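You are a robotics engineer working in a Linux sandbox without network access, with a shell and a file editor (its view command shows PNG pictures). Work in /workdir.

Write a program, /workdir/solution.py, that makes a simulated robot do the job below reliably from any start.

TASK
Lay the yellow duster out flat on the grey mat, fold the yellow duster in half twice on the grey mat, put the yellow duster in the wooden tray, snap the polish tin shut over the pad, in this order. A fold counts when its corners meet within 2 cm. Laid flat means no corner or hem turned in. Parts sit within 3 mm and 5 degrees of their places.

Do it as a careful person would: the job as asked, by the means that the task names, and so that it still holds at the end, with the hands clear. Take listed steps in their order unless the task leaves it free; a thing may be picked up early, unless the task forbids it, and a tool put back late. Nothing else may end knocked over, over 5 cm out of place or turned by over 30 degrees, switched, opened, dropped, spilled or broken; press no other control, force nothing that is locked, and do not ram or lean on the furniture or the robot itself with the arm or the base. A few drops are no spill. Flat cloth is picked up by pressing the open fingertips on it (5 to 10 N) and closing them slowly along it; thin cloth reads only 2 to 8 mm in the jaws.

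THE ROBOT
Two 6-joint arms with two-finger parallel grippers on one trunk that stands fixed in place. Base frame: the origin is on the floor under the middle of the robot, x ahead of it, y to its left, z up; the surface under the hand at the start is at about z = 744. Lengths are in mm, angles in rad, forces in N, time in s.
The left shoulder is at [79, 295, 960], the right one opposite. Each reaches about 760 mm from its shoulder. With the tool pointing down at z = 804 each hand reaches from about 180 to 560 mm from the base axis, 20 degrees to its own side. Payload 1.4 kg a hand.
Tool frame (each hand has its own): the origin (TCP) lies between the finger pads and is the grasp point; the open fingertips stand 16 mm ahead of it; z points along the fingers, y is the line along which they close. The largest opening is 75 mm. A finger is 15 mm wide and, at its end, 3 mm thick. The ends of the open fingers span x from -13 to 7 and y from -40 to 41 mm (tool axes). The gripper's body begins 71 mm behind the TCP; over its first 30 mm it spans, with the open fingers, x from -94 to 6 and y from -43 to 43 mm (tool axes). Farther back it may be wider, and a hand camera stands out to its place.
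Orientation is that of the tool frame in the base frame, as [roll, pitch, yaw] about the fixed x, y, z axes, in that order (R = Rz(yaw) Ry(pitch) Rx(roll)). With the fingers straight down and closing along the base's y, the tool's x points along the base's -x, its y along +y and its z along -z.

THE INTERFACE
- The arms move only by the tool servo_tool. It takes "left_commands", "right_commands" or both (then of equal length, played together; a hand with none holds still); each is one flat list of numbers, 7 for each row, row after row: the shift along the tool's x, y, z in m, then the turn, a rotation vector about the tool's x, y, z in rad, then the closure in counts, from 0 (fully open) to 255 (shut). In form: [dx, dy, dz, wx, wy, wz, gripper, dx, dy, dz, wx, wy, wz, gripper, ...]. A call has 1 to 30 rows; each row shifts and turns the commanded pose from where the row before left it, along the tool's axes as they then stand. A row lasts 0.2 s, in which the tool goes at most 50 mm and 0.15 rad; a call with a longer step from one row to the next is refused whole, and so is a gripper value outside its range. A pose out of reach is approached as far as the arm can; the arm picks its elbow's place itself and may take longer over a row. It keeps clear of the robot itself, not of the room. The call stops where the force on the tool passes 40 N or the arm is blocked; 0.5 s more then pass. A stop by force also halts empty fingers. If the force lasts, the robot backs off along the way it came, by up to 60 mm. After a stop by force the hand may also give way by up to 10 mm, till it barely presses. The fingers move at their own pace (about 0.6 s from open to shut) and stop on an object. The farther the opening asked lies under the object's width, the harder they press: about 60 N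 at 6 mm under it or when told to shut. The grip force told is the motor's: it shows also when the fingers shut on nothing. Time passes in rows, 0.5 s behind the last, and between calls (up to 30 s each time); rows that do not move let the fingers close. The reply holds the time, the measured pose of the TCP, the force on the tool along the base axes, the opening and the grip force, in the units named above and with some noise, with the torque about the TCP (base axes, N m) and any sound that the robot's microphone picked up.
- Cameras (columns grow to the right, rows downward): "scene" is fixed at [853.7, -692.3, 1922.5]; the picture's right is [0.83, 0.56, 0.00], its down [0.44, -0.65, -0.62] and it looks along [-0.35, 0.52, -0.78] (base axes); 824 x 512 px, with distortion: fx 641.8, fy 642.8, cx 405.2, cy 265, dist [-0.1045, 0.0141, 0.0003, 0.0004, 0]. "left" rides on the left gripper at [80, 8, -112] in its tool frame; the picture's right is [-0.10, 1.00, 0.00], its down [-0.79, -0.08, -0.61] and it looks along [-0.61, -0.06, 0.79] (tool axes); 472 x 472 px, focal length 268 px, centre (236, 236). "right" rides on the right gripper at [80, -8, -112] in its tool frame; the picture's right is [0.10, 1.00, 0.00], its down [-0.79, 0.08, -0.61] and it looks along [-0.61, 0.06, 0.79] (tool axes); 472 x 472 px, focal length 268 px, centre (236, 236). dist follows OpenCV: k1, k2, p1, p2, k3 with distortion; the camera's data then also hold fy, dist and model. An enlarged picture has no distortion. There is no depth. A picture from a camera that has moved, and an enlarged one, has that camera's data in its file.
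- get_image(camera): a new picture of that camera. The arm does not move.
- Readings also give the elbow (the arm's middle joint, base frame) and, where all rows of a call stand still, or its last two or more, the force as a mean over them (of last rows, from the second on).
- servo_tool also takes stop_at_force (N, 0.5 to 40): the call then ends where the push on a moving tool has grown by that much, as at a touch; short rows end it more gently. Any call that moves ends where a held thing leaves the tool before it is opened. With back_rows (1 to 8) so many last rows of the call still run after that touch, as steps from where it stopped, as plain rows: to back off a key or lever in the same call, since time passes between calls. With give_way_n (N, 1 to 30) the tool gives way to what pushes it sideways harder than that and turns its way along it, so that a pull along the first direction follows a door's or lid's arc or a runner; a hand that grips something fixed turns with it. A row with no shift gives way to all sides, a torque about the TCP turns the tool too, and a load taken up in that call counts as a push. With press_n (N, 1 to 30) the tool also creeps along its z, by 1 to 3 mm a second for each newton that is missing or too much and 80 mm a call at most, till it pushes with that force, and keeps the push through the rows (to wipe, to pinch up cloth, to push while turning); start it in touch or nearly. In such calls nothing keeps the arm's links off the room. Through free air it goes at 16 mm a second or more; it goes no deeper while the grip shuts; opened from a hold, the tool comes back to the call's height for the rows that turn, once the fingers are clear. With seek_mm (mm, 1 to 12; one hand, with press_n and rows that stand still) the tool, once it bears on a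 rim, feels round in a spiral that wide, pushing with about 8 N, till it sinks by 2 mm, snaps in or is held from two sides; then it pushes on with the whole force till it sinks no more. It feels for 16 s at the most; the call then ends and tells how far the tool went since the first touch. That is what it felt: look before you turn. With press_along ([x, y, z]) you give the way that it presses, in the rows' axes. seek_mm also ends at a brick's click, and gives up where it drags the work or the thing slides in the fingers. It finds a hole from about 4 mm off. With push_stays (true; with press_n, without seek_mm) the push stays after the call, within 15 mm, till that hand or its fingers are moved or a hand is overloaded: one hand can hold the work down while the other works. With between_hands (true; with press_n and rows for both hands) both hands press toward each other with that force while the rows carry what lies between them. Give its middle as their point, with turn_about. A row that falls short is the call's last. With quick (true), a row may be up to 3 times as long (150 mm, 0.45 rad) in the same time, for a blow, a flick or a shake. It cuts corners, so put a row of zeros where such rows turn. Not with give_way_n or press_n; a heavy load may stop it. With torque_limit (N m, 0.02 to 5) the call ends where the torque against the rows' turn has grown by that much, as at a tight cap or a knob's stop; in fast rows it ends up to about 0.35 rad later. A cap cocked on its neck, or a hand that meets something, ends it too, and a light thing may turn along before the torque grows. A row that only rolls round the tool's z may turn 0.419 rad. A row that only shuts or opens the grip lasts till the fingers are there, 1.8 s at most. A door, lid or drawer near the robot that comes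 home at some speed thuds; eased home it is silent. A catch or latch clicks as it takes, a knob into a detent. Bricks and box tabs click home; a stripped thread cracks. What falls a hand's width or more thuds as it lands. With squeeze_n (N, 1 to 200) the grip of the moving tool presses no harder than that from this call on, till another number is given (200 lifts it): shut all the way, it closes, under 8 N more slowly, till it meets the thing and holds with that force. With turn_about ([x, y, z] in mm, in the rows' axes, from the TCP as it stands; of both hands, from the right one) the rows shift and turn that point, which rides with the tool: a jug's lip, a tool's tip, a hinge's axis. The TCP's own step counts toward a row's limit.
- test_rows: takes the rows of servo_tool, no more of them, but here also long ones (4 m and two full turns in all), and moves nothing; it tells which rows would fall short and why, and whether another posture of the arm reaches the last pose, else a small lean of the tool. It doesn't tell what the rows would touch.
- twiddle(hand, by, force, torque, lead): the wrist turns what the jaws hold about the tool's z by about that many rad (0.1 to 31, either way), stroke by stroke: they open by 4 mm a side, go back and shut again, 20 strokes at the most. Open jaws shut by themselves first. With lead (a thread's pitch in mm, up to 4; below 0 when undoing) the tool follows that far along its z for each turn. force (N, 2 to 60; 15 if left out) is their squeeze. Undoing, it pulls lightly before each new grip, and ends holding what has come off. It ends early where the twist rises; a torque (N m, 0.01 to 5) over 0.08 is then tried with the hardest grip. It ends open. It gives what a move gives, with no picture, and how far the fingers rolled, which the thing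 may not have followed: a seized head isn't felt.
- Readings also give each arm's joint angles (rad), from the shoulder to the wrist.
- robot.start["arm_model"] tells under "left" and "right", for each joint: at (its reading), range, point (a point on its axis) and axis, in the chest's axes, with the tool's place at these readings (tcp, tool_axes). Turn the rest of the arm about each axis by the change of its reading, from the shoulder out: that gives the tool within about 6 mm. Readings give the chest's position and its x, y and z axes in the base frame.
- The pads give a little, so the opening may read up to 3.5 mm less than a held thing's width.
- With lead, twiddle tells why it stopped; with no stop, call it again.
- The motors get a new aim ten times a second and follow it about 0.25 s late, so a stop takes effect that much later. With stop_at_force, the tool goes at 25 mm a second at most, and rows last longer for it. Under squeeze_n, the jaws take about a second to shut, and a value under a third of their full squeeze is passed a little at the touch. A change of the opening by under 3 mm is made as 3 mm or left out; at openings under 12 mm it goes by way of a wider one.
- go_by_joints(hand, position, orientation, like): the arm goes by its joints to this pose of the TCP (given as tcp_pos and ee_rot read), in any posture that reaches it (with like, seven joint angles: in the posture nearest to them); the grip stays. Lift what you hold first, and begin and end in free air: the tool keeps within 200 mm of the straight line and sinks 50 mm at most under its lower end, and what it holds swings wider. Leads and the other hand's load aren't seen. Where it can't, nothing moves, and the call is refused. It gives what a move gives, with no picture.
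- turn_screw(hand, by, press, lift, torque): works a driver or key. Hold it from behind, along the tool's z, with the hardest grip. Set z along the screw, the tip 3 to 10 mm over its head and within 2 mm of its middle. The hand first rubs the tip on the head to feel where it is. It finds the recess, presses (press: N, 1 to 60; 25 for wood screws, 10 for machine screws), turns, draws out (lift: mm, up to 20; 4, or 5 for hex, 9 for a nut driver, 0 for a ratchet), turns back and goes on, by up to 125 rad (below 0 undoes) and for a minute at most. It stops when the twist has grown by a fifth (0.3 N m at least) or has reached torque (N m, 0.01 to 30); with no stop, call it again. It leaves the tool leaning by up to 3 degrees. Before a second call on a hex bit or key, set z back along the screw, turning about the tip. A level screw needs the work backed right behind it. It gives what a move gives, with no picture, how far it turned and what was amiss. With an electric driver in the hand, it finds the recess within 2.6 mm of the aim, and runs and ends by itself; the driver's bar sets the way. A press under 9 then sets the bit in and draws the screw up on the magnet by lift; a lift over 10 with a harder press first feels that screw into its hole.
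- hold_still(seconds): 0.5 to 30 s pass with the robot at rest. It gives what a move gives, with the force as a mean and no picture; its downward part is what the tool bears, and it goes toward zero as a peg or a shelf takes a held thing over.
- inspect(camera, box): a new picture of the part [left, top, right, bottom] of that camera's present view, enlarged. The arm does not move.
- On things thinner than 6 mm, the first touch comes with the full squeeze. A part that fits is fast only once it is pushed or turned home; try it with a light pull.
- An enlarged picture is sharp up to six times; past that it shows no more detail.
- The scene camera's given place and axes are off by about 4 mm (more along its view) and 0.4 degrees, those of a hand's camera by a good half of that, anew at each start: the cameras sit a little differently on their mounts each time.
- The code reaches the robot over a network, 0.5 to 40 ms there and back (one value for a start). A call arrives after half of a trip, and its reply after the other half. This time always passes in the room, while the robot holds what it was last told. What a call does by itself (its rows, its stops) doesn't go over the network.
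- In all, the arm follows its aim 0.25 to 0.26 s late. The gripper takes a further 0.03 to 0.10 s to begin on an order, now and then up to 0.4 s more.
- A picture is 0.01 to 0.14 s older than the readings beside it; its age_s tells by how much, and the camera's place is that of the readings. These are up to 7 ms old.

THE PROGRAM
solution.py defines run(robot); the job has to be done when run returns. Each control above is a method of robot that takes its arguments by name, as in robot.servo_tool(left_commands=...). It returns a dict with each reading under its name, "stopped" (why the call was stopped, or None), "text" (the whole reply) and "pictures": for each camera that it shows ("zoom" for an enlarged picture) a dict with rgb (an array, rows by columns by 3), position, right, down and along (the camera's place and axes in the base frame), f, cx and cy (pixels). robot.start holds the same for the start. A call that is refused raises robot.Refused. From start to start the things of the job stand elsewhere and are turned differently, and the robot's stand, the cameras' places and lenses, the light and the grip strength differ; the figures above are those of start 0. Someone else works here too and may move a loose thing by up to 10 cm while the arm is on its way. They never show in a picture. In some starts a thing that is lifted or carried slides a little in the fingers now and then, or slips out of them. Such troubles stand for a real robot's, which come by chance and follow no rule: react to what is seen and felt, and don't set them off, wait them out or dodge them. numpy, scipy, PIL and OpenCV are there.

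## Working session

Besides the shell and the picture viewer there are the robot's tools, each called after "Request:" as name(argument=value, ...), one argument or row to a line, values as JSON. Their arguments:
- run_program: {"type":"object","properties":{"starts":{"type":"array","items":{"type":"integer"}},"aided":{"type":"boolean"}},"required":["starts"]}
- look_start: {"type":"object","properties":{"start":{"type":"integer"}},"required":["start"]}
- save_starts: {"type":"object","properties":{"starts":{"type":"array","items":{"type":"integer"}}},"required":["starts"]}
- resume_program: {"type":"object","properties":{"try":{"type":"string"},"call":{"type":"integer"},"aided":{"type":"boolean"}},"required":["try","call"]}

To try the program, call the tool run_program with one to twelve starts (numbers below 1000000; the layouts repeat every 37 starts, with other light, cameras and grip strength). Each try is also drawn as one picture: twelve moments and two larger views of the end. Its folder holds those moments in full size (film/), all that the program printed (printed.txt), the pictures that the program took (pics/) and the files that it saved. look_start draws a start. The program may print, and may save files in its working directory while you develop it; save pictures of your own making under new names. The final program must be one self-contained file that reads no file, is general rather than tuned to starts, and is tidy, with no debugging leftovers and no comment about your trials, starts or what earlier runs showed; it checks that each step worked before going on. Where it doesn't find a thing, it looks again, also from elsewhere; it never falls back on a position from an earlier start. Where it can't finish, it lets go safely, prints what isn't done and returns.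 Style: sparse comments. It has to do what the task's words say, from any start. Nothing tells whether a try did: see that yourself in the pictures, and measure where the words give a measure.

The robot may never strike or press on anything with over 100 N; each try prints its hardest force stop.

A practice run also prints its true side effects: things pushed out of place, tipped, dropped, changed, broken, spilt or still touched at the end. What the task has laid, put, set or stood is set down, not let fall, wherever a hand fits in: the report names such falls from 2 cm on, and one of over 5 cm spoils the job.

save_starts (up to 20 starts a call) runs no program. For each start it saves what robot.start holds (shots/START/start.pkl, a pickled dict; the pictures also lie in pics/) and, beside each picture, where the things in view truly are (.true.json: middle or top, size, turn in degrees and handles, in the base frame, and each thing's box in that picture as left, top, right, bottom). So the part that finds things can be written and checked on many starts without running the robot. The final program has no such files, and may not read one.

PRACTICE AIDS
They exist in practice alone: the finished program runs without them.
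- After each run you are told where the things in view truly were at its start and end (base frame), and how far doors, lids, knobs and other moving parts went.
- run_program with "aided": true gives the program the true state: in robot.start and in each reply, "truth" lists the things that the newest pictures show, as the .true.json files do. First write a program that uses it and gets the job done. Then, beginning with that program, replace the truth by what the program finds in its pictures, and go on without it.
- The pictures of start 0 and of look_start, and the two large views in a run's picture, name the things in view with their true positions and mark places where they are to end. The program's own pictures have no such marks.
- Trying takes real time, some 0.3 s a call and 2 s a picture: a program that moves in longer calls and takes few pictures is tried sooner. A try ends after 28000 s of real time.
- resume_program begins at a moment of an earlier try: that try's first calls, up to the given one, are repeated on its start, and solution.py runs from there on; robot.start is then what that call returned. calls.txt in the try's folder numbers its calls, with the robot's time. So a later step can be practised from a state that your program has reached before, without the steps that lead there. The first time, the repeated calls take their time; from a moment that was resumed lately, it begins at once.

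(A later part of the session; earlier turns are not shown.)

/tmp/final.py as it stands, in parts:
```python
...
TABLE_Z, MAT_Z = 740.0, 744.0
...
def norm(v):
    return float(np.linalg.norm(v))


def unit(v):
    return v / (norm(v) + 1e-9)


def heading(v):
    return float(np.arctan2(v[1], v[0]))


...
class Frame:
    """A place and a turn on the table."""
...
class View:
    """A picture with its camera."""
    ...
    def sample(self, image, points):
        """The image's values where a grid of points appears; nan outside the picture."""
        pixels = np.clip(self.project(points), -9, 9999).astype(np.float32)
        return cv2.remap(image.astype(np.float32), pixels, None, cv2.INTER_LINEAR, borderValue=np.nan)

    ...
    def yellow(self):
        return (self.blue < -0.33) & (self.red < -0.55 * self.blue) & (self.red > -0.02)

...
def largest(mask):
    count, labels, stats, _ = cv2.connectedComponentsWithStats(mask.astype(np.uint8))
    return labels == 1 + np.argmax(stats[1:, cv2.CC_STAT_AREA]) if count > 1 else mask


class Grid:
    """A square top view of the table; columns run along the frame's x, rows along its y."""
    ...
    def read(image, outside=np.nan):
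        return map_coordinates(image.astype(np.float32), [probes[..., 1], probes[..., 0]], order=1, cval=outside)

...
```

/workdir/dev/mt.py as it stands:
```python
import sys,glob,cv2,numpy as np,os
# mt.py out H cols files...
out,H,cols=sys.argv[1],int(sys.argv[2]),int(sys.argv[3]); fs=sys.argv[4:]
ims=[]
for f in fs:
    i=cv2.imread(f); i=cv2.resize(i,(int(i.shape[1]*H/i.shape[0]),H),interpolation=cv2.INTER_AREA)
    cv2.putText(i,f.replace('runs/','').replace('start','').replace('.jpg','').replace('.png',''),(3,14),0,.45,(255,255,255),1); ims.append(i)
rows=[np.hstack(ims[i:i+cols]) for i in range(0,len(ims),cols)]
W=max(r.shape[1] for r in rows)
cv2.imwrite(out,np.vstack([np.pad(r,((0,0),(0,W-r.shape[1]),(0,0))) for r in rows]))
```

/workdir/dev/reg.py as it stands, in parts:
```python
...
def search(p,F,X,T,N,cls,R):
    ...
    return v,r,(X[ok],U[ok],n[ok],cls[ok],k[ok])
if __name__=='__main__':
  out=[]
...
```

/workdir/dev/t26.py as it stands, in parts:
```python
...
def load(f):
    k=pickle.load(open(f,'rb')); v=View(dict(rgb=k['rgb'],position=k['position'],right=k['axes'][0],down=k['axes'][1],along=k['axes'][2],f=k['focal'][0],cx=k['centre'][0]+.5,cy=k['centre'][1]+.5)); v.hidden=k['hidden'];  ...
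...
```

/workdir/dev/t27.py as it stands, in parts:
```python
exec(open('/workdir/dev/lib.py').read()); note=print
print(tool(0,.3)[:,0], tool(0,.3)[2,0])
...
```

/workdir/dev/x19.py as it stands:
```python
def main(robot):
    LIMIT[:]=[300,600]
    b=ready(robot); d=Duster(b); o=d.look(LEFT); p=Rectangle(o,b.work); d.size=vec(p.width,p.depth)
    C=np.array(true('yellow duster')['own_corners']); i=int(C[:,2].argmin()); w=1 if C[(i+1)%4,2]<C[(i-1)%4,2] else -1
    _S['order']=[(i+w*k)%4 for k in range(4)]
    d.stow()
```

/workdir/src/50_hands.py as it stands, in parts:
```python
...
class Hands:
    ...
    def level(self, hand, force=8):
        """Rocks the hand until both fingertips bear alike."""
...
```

View /tmp/a.jpg

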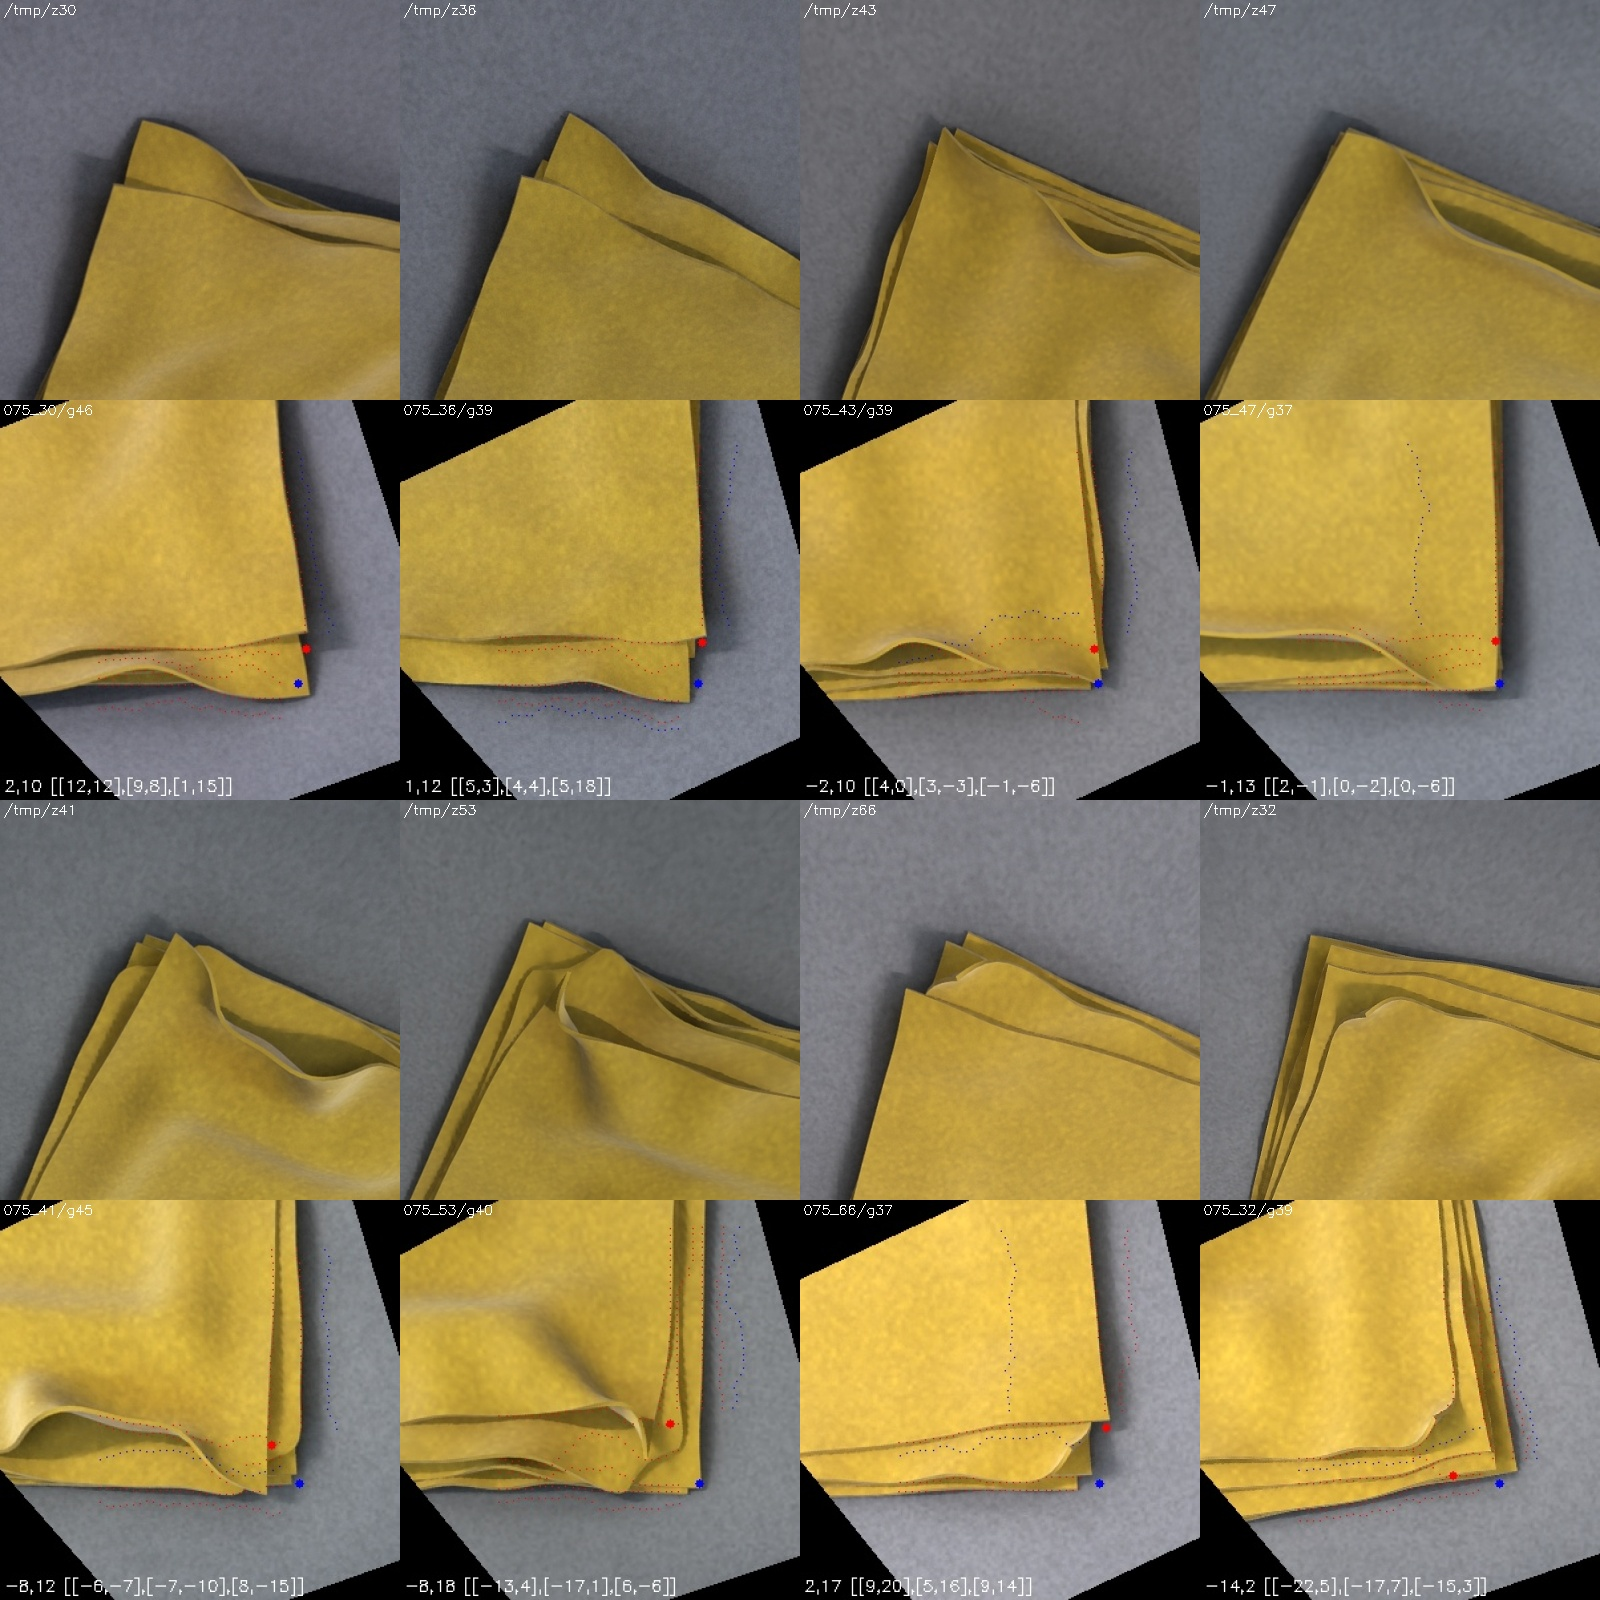

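```bash
cd /workdir; cat > dev/f2.py <<'E'
import sys,re,glob,numpy as np
for run in sys.argv[1:]:
  for d in sorted(glob.glob(f'runs/{run}_start*')):
    o=None; out=[]
    for l in open(d+'/log.txt'):
        m=re.search(r'TRUE (\[\[.*?\]\]) pairs',l); w=l.split()
        if not w: continue
        if w[0]=='FLAT' and m:
            F=np.array(eval(m.group(1))); o=[int(np.argmax((F[:,:2]-F[:,:2].mean(0))@q)) for q in ([-1,-1],[1,-1],[1,1],[-1,1])]; out.append('\n  '); first=True; continue
        if o is None: continue
        f=lambda v:str(np.round(v).astype(int).tolist()).replace(' ','')
        if m: L=np.array(eval(m.group(1)))[o]
        if w[0]=='STRIP' and m: out.append('S43'+f(L[3]-L[2])+'21'+f(L[1]-L[0]))
        if w[0]=='NIP' and w[1]=='right' and out and any(x.startswith('S43') for x in out[-3:]): out.append('g'+w[3])
        if w[0]=='PEEK' and m and w[3] in('nip','laid','raised'):
            t=np.array(re.search(r'\[(.*?)\]',l).group(1).split(),float) if w[3]!='raised' else None
            if t is not None: out.append(f"{w[3]} 3t{f(L[2]-t)} 4t{f(L[3]-t)}"+(f' 1t{f(L[0]-t)}' if w[3]=='laid' else ''))
        if w[0]=='TRIM' and m and first: out.append('=> '+' '.join(f(L[i]-L[0]) for i in (1,2,3))+' '+re.search(r'all (\d+)',l).group(1)); first=False
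    if any('=>' in x for x in out): print(d[5:],*out)
E
python3 dev/f2.py 075 $(seq -f %03g 50 62) | grep -v "^  *$" | grep -B1 "=>" | grep -v "^--" | paste -sd' ' | sed 's/ 0\([0-9][0-9]\)_start/\n0\1_/g' | cut -c1-230
```

```text
075_start30     S43[-1,-1,-3]21[0,1,3] g4.9 nip 3t[17,14,18] 4t[18,15,4] laid 3t[20,2,12] 4t[0,26,22] 1t[22,-22,-9] => [3,4,2] [11,-3,0] [12,12,10] 20
075_32     S43[-11,-2,-17]21[-11,-2,15] g6.5 nip 3t[21,14,22] 4t[2,10,7] laid 3t[30,-3,14] 4t[9,3,4] 1t[41,-23,-12] => [-5,-2,5] [-7,2,7] [-22,5,19] 29
075_36     S43[2,5,-2]21[1,2,2] g2.6 nip 3t[1,6,22] 4t[6,6,9] laid 3t[-1,-8,17] 4t[5,2,11] 1t[10,-26,-12] => [1,-1,1] [0,-15,0] [5,3,8] 20
075_41     S43[6,17,-10]21[2,1,6] g2.8 nip 3t[-2,1,12] 4t[4,4,14] laid 3t[1,-14,6] 4t[7,-14,10] 1t[19,-29,-12] => [1,3,1] [-14,8,4] [-6,-7,6] 17
075_43     S43[-1,9,-4]21[-3,-2,11] g2.9 nip 3t[10,13,18] 4t[12,14,18] laid 3t[12,-2,13] 4t[15,-2,15] 1t[12,-22,-12] => [1,3,2] [5,6,2] [4,0,4] 8
075_47     S43[0,6,-2]21[3,-2,6] g3.8 nip 3t[10,2,14] 4t[9,4,15] laid 3t[13,-12,10] 4t[12,-13,12] 1t[20,-29,-14] => [2,1,4] [2,5,5] [2,-1,6] 7
075_53     S43[14,18,-16]21[3,2,0] g2.6 nip 3t[-7,4,14] 4t[4,6,12] laid 3t[-3,-6,8] 4t[6,-2,8] 1t[20,-30,-13] => [4,3,1] [-19,10,3] [-13,4,10] 24    S43[28,-15,-5]21[2,22,4] g6.3 g1.7 g2.0     S43[-2,3,-4]21[-7,4,11] g8.6 nip 3t[4
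075_66     S43[12,12,-13]21[5,4,3] g8.6 nip 3t[6,15,8] 4t[15,19,8] laid 3t[6,5,8] 4t[17,16,13] 1t[19,-24,-12] => [4,4,3] [0,6,13] [9,20,4] 22
052_14     S43[-14,-16,-12]21[6,8,0] g2.3 nip 3t[6,6,28] 4t[-6,0,5] laid 3t[10,-13,18] 4t[-8,4,11] 1t[12,-30,-9] => [5,14,-1] [11,5,-3] [1,25,16] 30
052_15     S43[1,6,-5]21[1,0,4] g3.4 nip 3t[-6,11,25] 4t[4,10,13] laid 3t[-6,-11,18] 4t[2,0,12] 1t[10,-23,-12] => [1,0,2] [-4,-1,3] [-1,5,6] 8
052_17     S43[-21,19,-3]21[-2,-8,0] g6.2 nip 3t[4,6,7] 4t[-15,4,4] laid 3t[3,-5,6] 4t[-14,-3,2] 1t[20,-20,-14] => [2,-8,0] [18,-19,1] [-4,-35,1] 35
052_20     S43[-1,1,-1]21[0,3,2] g4.4 nip 3t[11,7,6] 4t[14,12,1] laid 3t[10,2,6] 4t[9,7,12] 1t[14,-28,-13] => [5,9,1] [5,0,12] [5,15,12] 20
052_21     S43[1,3,-6]21[2,1,0] g6.4 nip 3t[-4,3,20] 4t[0,1,8] laid 3t[-1,-19,15] 4t[1,-7,6] 1t[10,-32,-12] => [3,-2,1] [5,0,7] [1,4,7] 9
052_24     S43[0,-3,-14]21[4,4,1] g4.8 nip 3t[8,6,32] 4t[4,6,16] laid 3t[9,-22,22] 4t[5,-12,13] 1t[12,-25,-12] => [6,2,2] [4,-17,0] [5,-7,5] 19
052_25     S43[-1,-2,-2]21[-4,10,10] g1.8 nip 3t[15,10,9] 4t[9,20,7] g3.4 nip 3t[9,14,19] 4t[-7,13,16] laid 3t[13,0,12] 4t[-2,-2,10] 1t[18,-26,-12] => [1,6,5] [1,-3,7] [-9,8,7] 15
052_26     S43[4,1,-7]21[-2,5,13] g5.1 nip 3t[8,10,15] 4t[14,10,5] laid 3t[7,-1,13] 4t[-179,96,16] 1t[-5,-26,-11] => [18,5,-1] [22,6,8] [-166,114,22] 217
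```

```bash
cd /workdir; R=runs/075_start; L=""; for s in 30 36 43 47; do for t in nip laid; do n=$(grep "^PEEK" ${R}$s/log.txt | grep " right $t" | head -1 | awk '{print $2}'); L="$L ${R}$s/pr$n.jpg"; done; done; python3 dev/mt.py /tmp/a.jpg 400 4 $L
```

```text
(no output)
```

View /tmp/a.jpg

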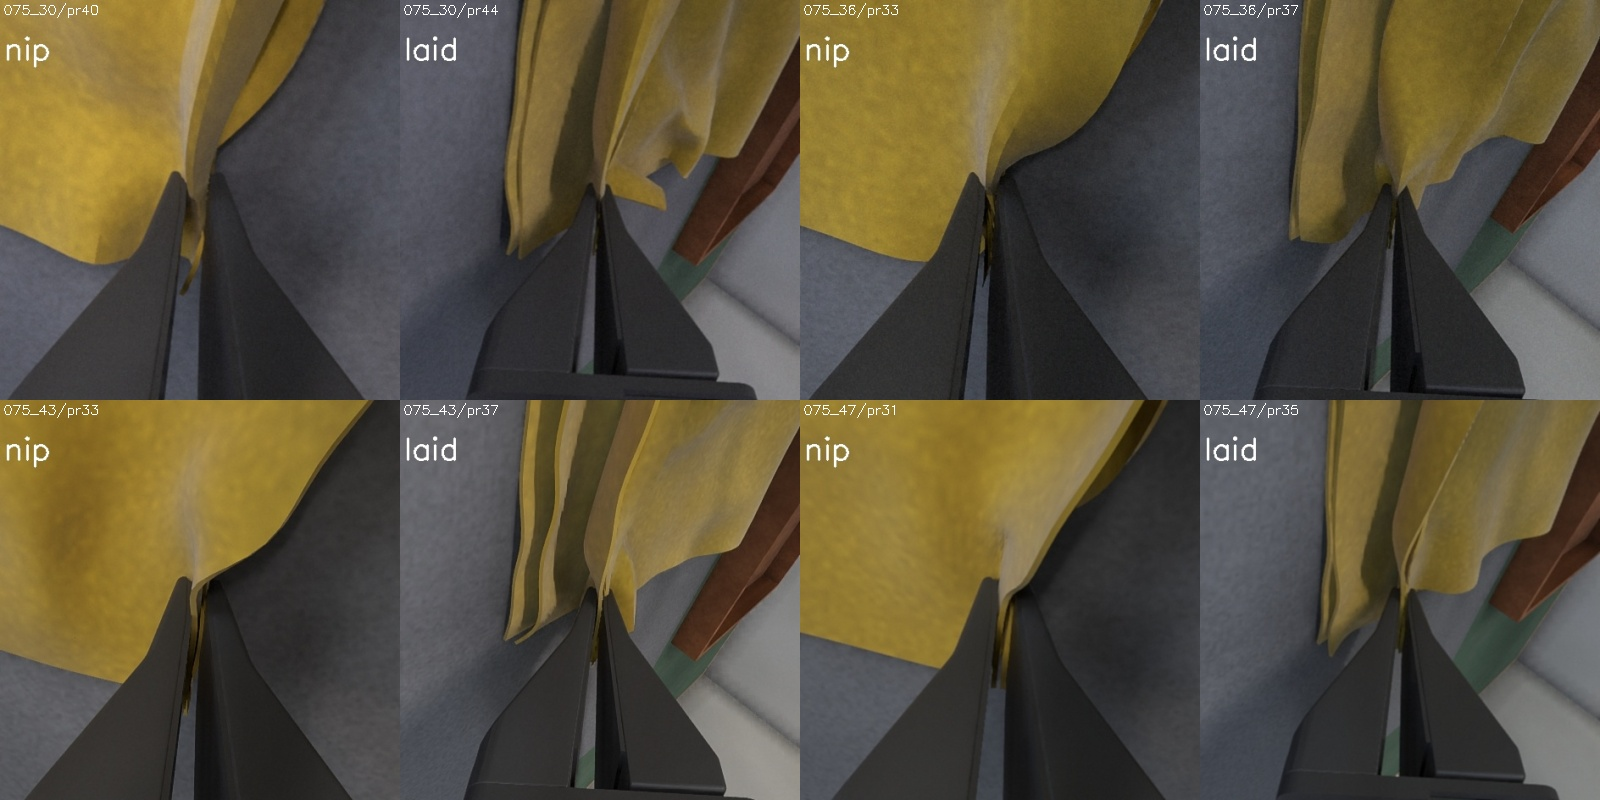

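```bash
cd /workdir; ls runs/*/g*.pkl | cut -d/ -f2 | cut -d_ -f1 | uniq -c | tr '\n' ' '; cat dev/gl.py | head -40; cat dev/lib.py; sed -n 1,110p src/10_camera.py
```

```text
     32 052       4 063       1 073       1 074      19 075 import sys,glob,pickle,cv2,numpy as np
# gl.py RUN view-index H cols starts
run,k,H,N=sys.argv[1],int(sys.argv[2]),int(sys.argv[3]),int(sys.argv[4]); ims=[]
for s in sys.argv[5:]:
    for f in sorted(glob.glob(f'runs/{run}_start{s}/g*.pkl'),key=lambda f:int(f.split('/g')[-1][:-4])):
        g=pickle.load(open(f,'rb')); im=g['views'][k]['rgb'][...,::-1]; sc=H/max(im.shape[:2]); im=cv2.resize(im,None,fx=sc,fy=sc,interpolation=cv2.INTER_AREA)
        c=np.zeros((H,H,3),np.uint8); c[:im.shape[0],:im.shape[1]]=im[:H,:H]; L=g['L']
        cv2.putText(c,f"{s} {g['hand'][0]} "+str((L[1:]-L[0]).round().astype(int).tolist()).replace(' ',''),(3,14),0,.42,(255,255,255),1); ims.append(c)
ims+=[np.zeros_like(ims[0])]*(-len(ims)%N)
cv2.imwrite('view/a.jpg',np.vstack([np.hstack(ims[i:i+N]) for i in range(0,len(ims),N)]))
import glob,pickle,json,time,sys,os
for _f in sorted(glob.glob('/workdir/src/*.py')): exec(compile(open(_f).read(),_f,'exec'))
np.set_printoptions(linewidth=200,suppress=True,precision=1)
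def truth(s): return {x['name']+('_t' if 'top' in x else ''):x for x in json.load(open(f'/workdir/shots/{s}/pics/000_scene.true.json'))['things']}
def shot(s): return pickle.load(open(f'/workdir/shots/{s}/start.pkl','rb'))
# ---------------------------------------------------------------- pictures

class View:
    """A picture with its camera."""

    def __init__(self, picture):
        self.rgb = picture['rgb']
        self.position = np.array(picture['position'], float)
        self.axes = np.array([picture['right'], picture['down'], picture['along']], float)
        self.focal = vec(picture['f'], picture.get('fy', picture['f']))
        self.centre = vec(picture['cx'], picture['cy']) - 0.5
        self.dist = list(picture.get('dist', (0, 0)))[:2]
        self.hidden = np.zeros(self.rgb.shape[:2], bool)
        logs = np.log(cv2.GaussianBlur(self.rgb.astype(np.float32), (0, 0), 0.8) + 4)
        self.red, self.blue, self.light = logs[..., 0] - logs[..., 1], logs[..., 2] - logs[..., 1], logs[..., 1]

    def moved(self, rotation, pivot, shift):
        other = object.__new__(View)
        other.__dict__.update(self.__dict__)
        other.position = pivot + rotation @ (self.position - pivot) + shift
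        other.axes = self.axes @ rotation.T
        return other

    def stretch(self, flat):
        r2 = np.minimum((flat ** 2).sum(-1, keepdims=True), 2)
        return 1 + self.dist[0] * r2 + self.dist[1] * r2 ** 2

    def project(self, points):
        local = (np.asarray(points, float) - self.position) @ self.axes.T
        flat = local[..., :2] / np.maximum(local[..., 2:], 1)
        return flat * self.stretch(flat) * self.focal + self.centre

    def rays(self, pixels):
        seen = flat = (np.asarray(pixels, float) - self.centre) / self.focal
        for _ in range(4):
            flat = seen / self.stretch(flat)
        return flat @ self.axes[:2] + self.axes[2]

    def ground(self, pixels, z):
        rays = self.rays(pixels)
        return (self.position + rays * (z - self.position[2]) / rays[..., 2:])[..., :2]

    def sample(self, image, points):
        """The image's values where a grid of points appears; nan outside the picture."""
        pixels = np.clip(self.project(points), -9, 9999).astype(np.float32)
        return cv2.remap(image.astype(np.float32), pixels, None, cv2.INTER_LINEAR, borderValue=np.nan)

    def hide(self, points, margin):
        """Marks the convex body with these corners as standing in the way."""
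        depth = (points - self.position) @ self.axes[2] - 10
        front, back = points[depth > 0], points[depth <= 0]
        if len(front):
            share = depth[depth > 0][:, None] / (depth[depth > 0][:, None] - depth[depth <= 0])
            cut = front[:, None] + share[..., None] * (back - front[:, None])
            hull = cv2.convexHull(np.round(self.project(np.vstack([front, *cut]))).astype(np.int32))
            body = np.zeros(self.hidden.shape, np.uint8)
            cv2.fillConvexPoly(body, hull, 1)
            self.hidden |= grown(body, margin)

    def yellow(self):
        return (self.blue < -0.33) & (self.red < -0.55 * self.blue) & (self.red > -0.02)

    def green(self):
        return (self.red < -0.11) & (self.blue < -0.03)

    def grey(self):
        return (abs(self.red) < 0.13) & (self.blue > -0.06) & (self.blue < 0.25)

    def wooden(self):
        return (self.red > 0.22) & (self.red > -0.65 * self.blue) & (self.red < -2 * self.blue)

    def crimson(self):
        return (self.red > 0.3) & (self.red > -2 * self.blue)

    def shine(self):
        """How much lighter each place is than the table top."""
        green = self.green()
        return self.light - np.median(self.light[green] if green.any() else self.light)

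    def cream(self, least=0.4):
        return (self.red > -0.08) & (self.red < 0.22) & (self.blue > -0.33) & (self.blue < -0.01) & (self.shine() > least)

    def inside_tin(self):
        return self.yellow() | self.cream() | (self.shine() < -0.8) & ~self.green() & ~self.crimson()


def disc(radius):
    return cv2.getStructuringElement(cv2.MORPH_ELLIPSE, (2 * int(radius) + 1,) * 2)


def grown(mask, radius):
    return cv2.dilate(mask.astype(np.uint8), disc(radius)) > 0


def shrunk(mask, radius):
    return cv2.erode(mask.astype(np.uint8), disc(radius)) > 0


def largest(mask):
    count, labels, stats, _ = cv2.connectedComponentsWithStats(mask.astype(np.uint8))
    return labels == 1 + np.argmax(stats[1:, cv2.CC_STAT_AREA]) if count > 1 else mask


class Grid:
    """A square top view of the table; columns run along the frame's x, rows along its y."""

    def __init__(self, frame, half, cell):
        self.frame, self.cell = frame, cell
        self.ticks = np.arange(-half, half + cell / 2, cell)
        self.points = frame.world(np.dstack(np.meshgrid(self.ticks, self.ticks)))
```

```bash
cd /workdir; cat > dev/cs.py <<'E'
exec(open('/workdir/dev/lib.py').read())
def unpack(d):
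    v=View(dict(rgb=d['rgb'],position=d['position'],right=d['axes'][0],down=d['axes'][1],along=d['axes'][2],f=d['focal'][0],fy=d['focal'][1],cx=d['centre'][0]+.5,cy=d['centre'][1]+.5,dist=d['dist'])); v.hidden=d['hidden']; return v
def widths(view,corner,out):
    grid=Grid(Frame(corner,heading(out)),40,0.5); L=grid.level(MAT_Z+2)
    m=largest(view.sample(view.yellow(),L)>0.5)
    w=m.sum(0)*0.5; tip=np.flatnonzero(w>0.9)[-1]
    ys=[np.flatnonzero(m[:,tip-k]) for k in (5,10,20)]
    return grid.ticks[tip],[float(np.ptp(y)+1)*.5 for y in ys],m
if __name__=='__main__':
  ims=[]
  for f in sorted(glob.glob('runs/*/c*.pkl')):
    d=pickle.load(open(f,'rb'))
    if d['tag']!='flat': continue
    C=np.array(d['truth']['own_corners']); c0=d['corners'].mean(0); o=[]
    for c,vd in zip(d['corners'],d['views']):
        v=unpack(vd); t=C[np.linalg.norm(C[:,:2]-c,axis=1).argmin()]
        tip,w,m=widths(v,c,unit(c-c0)); o.append(f"z{t[2]-744:.0f} in{(c-t[:2])@unit(c-c0):.0f} tip{tip:.0f} {w}".replace(', ',','))
        im=(m*200).astype(np.uint8); cv2.putText(im,f"z{t[2]-744:.0f} {w[0]:.0f} {w[1]:.0f}",(3,14),0,.45,255,1); ims.append(im)
    print(f[5:],' | '.join(o))
  ims+=[ims[0]*0]*(-len(ims)%12)
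  cv2.imwrite('/tmp/a.jpg',np.vstack([np.hstack(ims[i:i+12]) for i in range(0,len(ims),12)]))
E
python3 dev/cs.py
```

```text
075_start30/c29.pkl z2 in-5 tip2 [6.0,11.5,23.0] | z1 in2 tip3 [6.0,11.5,21.0] | z1 in-4 tip6 [6.0,11.0,20.0] | z4 in-13 tip8 [6.0,11.0,19.0]
075_start32/c22.pkl z7 in15 tip-8 [29.5,35.0,42.5] | z6 in2 tip4 [6.0,10.5,20.0] | z14 in1 tip-10 [20.0,26.5,41.0] | z7 in-7 tip2 [6.5,12.0,21.5]
075_start34/c34.pkl z1 in6 tip0 [8.0,15.0,29.0] | z3 in-3 tip0 [7.5,13.5,24.0] | z1 in-9 tip0 [11.0,16.5,27.5] | z1 in-0 tip2 [7.0,12.5,23.0]
075_start36/c22.pkl z2 in-7 tip2 [6.0,11.5,21.5] | z2 in-8 tip3 [7.0,12.5,22.0] | z1 in7 tip-2 [6.5,12.5,24.0] | z1 in3 tip2 [6.0,11.0,22.0]
075_start38/c50.pkl z1 in-9 tip2 [8.0,14.5,23.0] | z4 in0 tip2 [7.5,13.0,22.5] | z1 in-1 tip8 [6.5,11.0,21.0] | z14 in-2 tip13 [5.5,8.5,16.5]
075_start41/c28.pkl z1 in4 tip-2 [7.0,12.5,24.5] | z6 in-6 tip2 [7.0,12.0,20.0] | z4 in-9 tip4 [8.0,13.0,24.0] | z11 in18 tip-4 [30.0,34.5,42.0]Traceback (most recent call last):
  File "/workdir/dev/cs.py", line 18, in <module>
    tip,w,m=widths(v,c,unit(c-c0)); o.append(f"z{t[2]-744:.0f} in{(c-t[:2])@unit(c-c0):.0f} tip{tip:.0f} {w}".replace(', ',','))
            ~~~~~~^^^^^^^^^^^^^^^^
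  File "/workdir/dev/cs.py", line 9, in widths
    return grid.ticks[tip],[float(np.ptp(y)+1)*.5 for y in ys],m
                                  ~~~~~~^^^
    return _methods._ptp(a, axis=axis, out=out, **kwargs)
           ~~~~~~~~~~~~~^^^^^^^^^^^^^^^^^^^^^^^^^^^^^^^^^
    umr_maximum(a, axis, None, out, keepdims),
    ~~~~~~~~~~~^^^^^^^^^^^^^^^^^^^^^^^^^^^^^^
ValueError: zero-size array to reduction operation maximum which has no identity
```

View /tmp/a.jpg

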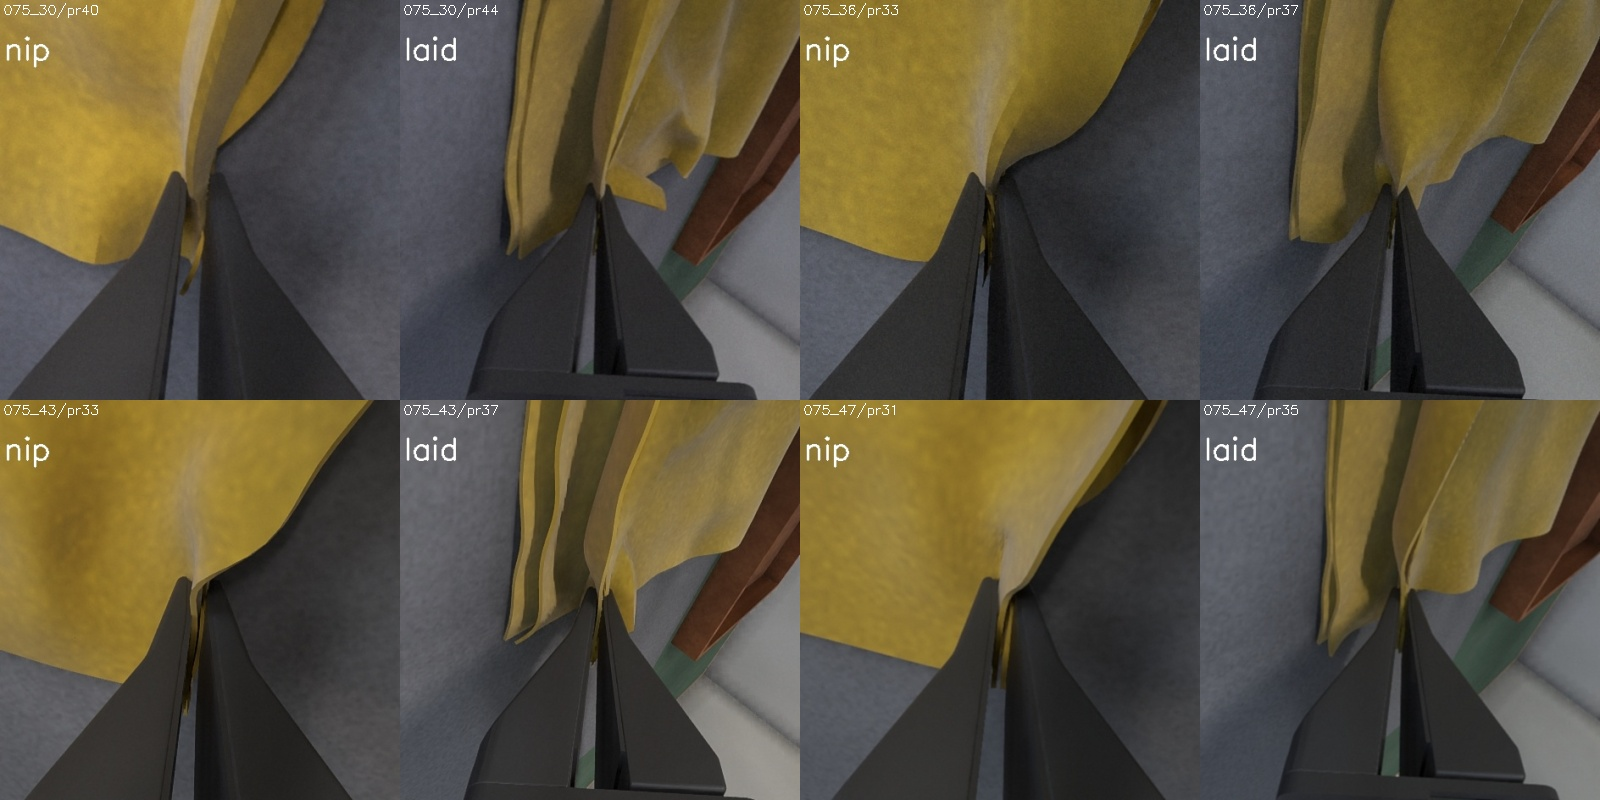

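```bash
cd /workdir; sed -i 's/ys=\[np.flatnonzero(m\[:,tip-k\]) for k in (5,10,20)\]/ys=[m[:,max(tip-k,0):tip+1].any(1).sum() for k in (5,10,20)]/; s/\[float(np.ptp(y)+1)\*.5 for y in ys\]/[float(y)*.5 for y in ys]/; s/tip=np.flatnonzero(w>0.9)\[-1\]/tip=np.flatnonzero(w>0.9).max(initial=0)/' dev/cs.py; python3 dev/cs.py | tail -7
```

```text
075_start41/c28.pkl z1 in4 tip-2 [7.0,12.5,24.5] | z6 in-6 tip2 [7.0,12.0,20.0] | z4 in-9 tip4 [8.0,13.0,24.0] | z11 in18 tip-4 [30.0,34.5,42.0]
075_start43/c22.pkl z2 in-10 tip4 [7.0,12.5,22.5] | z2 in-1 tip2 [6.5,11.0,20.0] | z1 in5 tip-36 [76.0,78.0,78.0] | z1 in-5 tip3 [5.5,9.5,19.0]
075_start47/c20.pkl z1 in-2 tip3 [7.5,12.5,24.5] | z1 in-7 tip4 [7.0,11.5,20.5] | z4 in-9 tip8 [6.5,10.5,19.5] | z1 in3 tip-0 [8.0,14.5,26.5]
075_start53/c23.pkl z1 in-3 tip3 [8.0,14.0,29.0] | z3 in-5 tip0 [6.5,12.0,21.0] | z1 in-7 tip6 [6.5,11.0,20.5] | z16 in27 tip-4 [21.5,31.5,40.0]
075_start56/c42.pkl z1 in-3 tip-2 [8.0,14.0,26.5] | z1 in-2 tip-0 [6.5,12.0,21.5] | z3 in1 tip-11 [18.5,36.0,45.5] | z5 in0 tip4 [7.0,12.5,22.0]
075_start56/c72.pkl z4 in0 tip0 [5.5,9.5,18.5] | z1 in-9 tip6 [7.5,13.0,23.5] | z11 in7 tip-7 [26.0,30.5,38.5] | z2 in2 tip0 [9.0,15.0,25.5]
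075_start66/c20.pkl z1 in-8 tip6 [7.5,13.0,27.5] | z1 in-6 tip8 [6.5,12.0,20.5] | z4 in-0 tip1 [7.5,12.0,21.5] | z12 in14 tip-3 [23.5,31.0,40.0]
```

View /tmp/a.jpg

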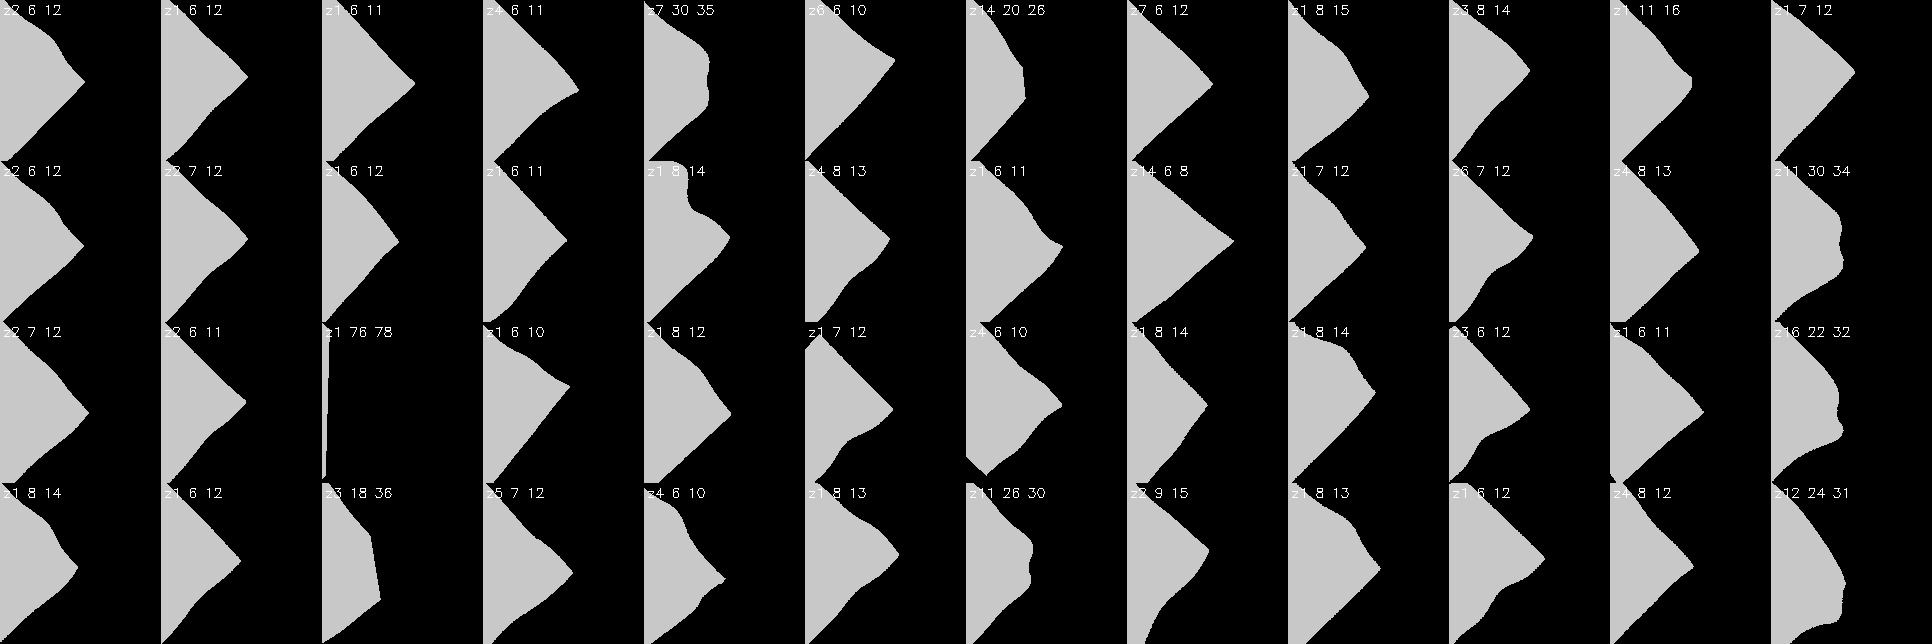

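```bash
cd /workdir; cat > /tmp/pp.py <<'E'
import re,glob,cv2,numpy as np,sys
ims=[]
for s,k in ((41,0),(53,0),(66,0),(56,-1),(32,0),(32,1),(43,1),(56,0)):
    d=f'runs/075_start{s}'; L=open(d+'/log.txt').read().split('\n')
    idx=[i for i,l in enumerate(L) if l.startswith('PAT') and 'False' not in l]; i=idx[k]; hand=L[i].split()[1]
    n=int(next(l for l in L[i:] if l.startswith('VIEW')).split('#')[1].split()[0])
    fs=glob.glob(f'{d}/pics/*_{hand}.png'); f=min(fs,key=lambda f:abs(int(f.split('/')[-1].split('_')[0])-n))
    im=cv2.imread(f)[150:400,110:360]; im=cv2.resize(im,(400,400),interpolation=cv2.INTER_CUBIC); cv2.putText(im,f'{s} {hand} {n} {f.split("/")[-1]}',(3,14),0,.5,(255,255,255),1); ims.append(im)
cv2.imwrite('/tmp/a.jpg',np.vstack([np.hstack(ims[:4]),np.hstack(ims[4:])]))
E
python3 /tmp/pp.py
```

```text
(no output)
```

View /tmp/a.jpg

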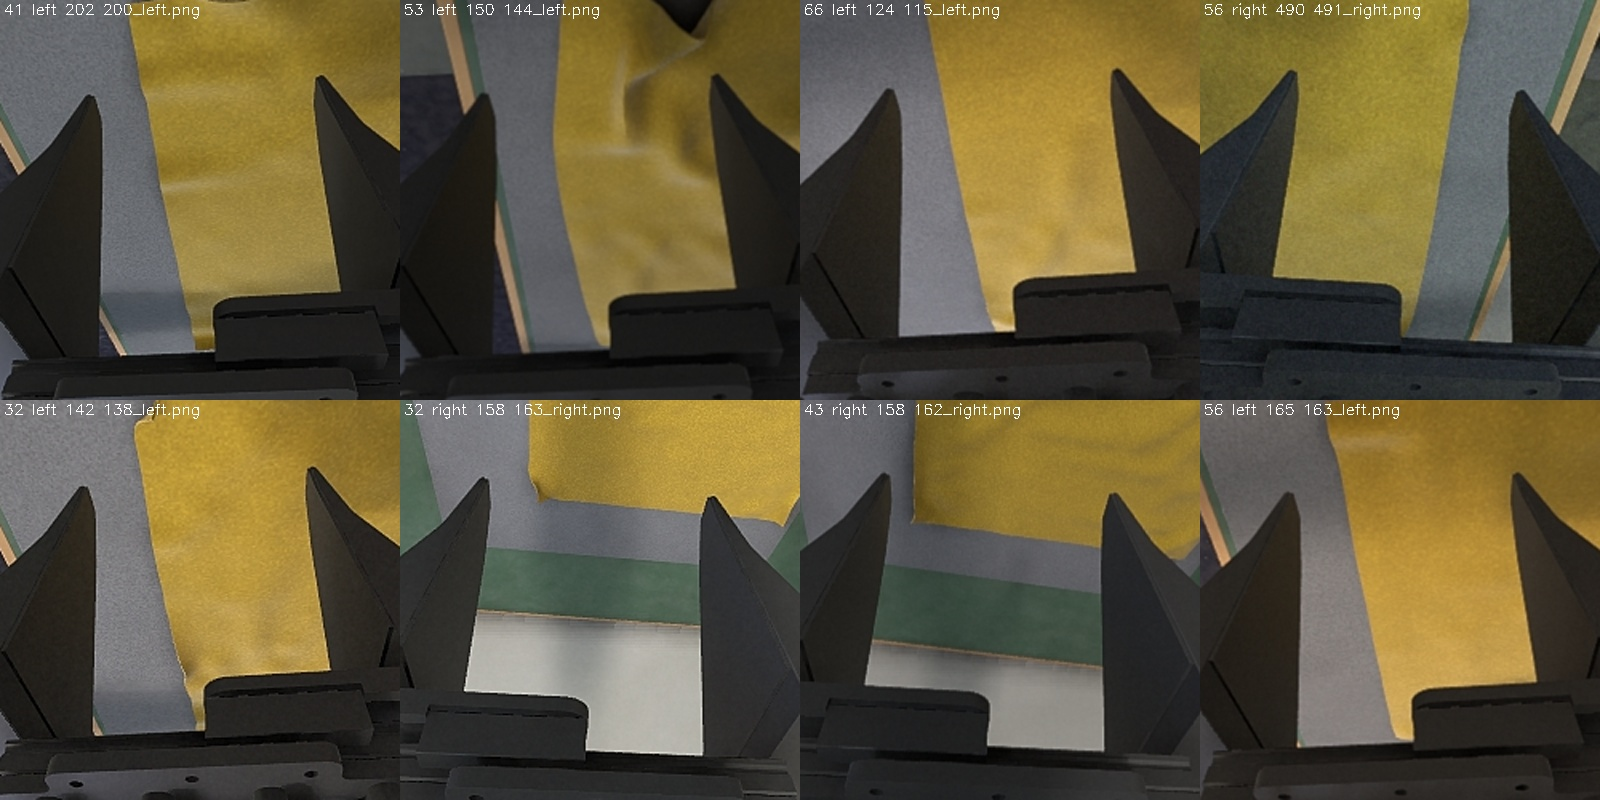

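```bash
cd /workdir; cat > /tmp/pp.py <<'E'
import re,glob,cv2,numpy as np,sys
ims=[]
for s,k in ((41,0),(53,0),(66,0),(56,-1),(32,0),(32,1),(43,1),(56,0)):
    d=f'runs/075_start{s}'; L=open(d+'/log.txt').read().split('\n')
    idx=[i for i,l in enumerate(L) if l.startswith('PAT') and 'False' not in l]; i=idx[k]; hand=L[i].split()[1]
    n=int(next(l for l in L[i:] if l.startswith('VIEW')).split()[1])
    im=cv2.imread(f'{d}/v{n:02d}.jpg'); m=(im[...,1]>250)&(im[...,2]<60)
    hsv=cv2.cvtColor(im,cv2.COLOR_BGR2HSV); y=(hsv[...,1]>130)&(hsv[...,0]>18)&(hsv[...,0]<35)&(hsv[...,2]>90); P=np.argwhere(cv2.erode(y.astype(np.uint8),np.ones((5,5))))
    p=P[np.argmin(P[:,0]+(1 if hand=='left' else -1)*P[:,1])]; im=np.pad(im,((60,60),(60,60),(0,0)))[p[0]+20:p[0]+120,p[1]+10:p[1]+110]
    im=cv2.resize(im,(400,400),interpolation=cv2.INTER_CUBIC); cv2.putText(im,f'{s} {hand} {n}',(3,14),0,.5,(255,255,255),1); ims.append(im)
cv2.imwrite('/tmp/a.jpg',np.vstack([np.hstack(ims[:4]),np.hstack(ims[4:])]))
E
python3 /tmp/pp.py
```

```text
(no output)
```

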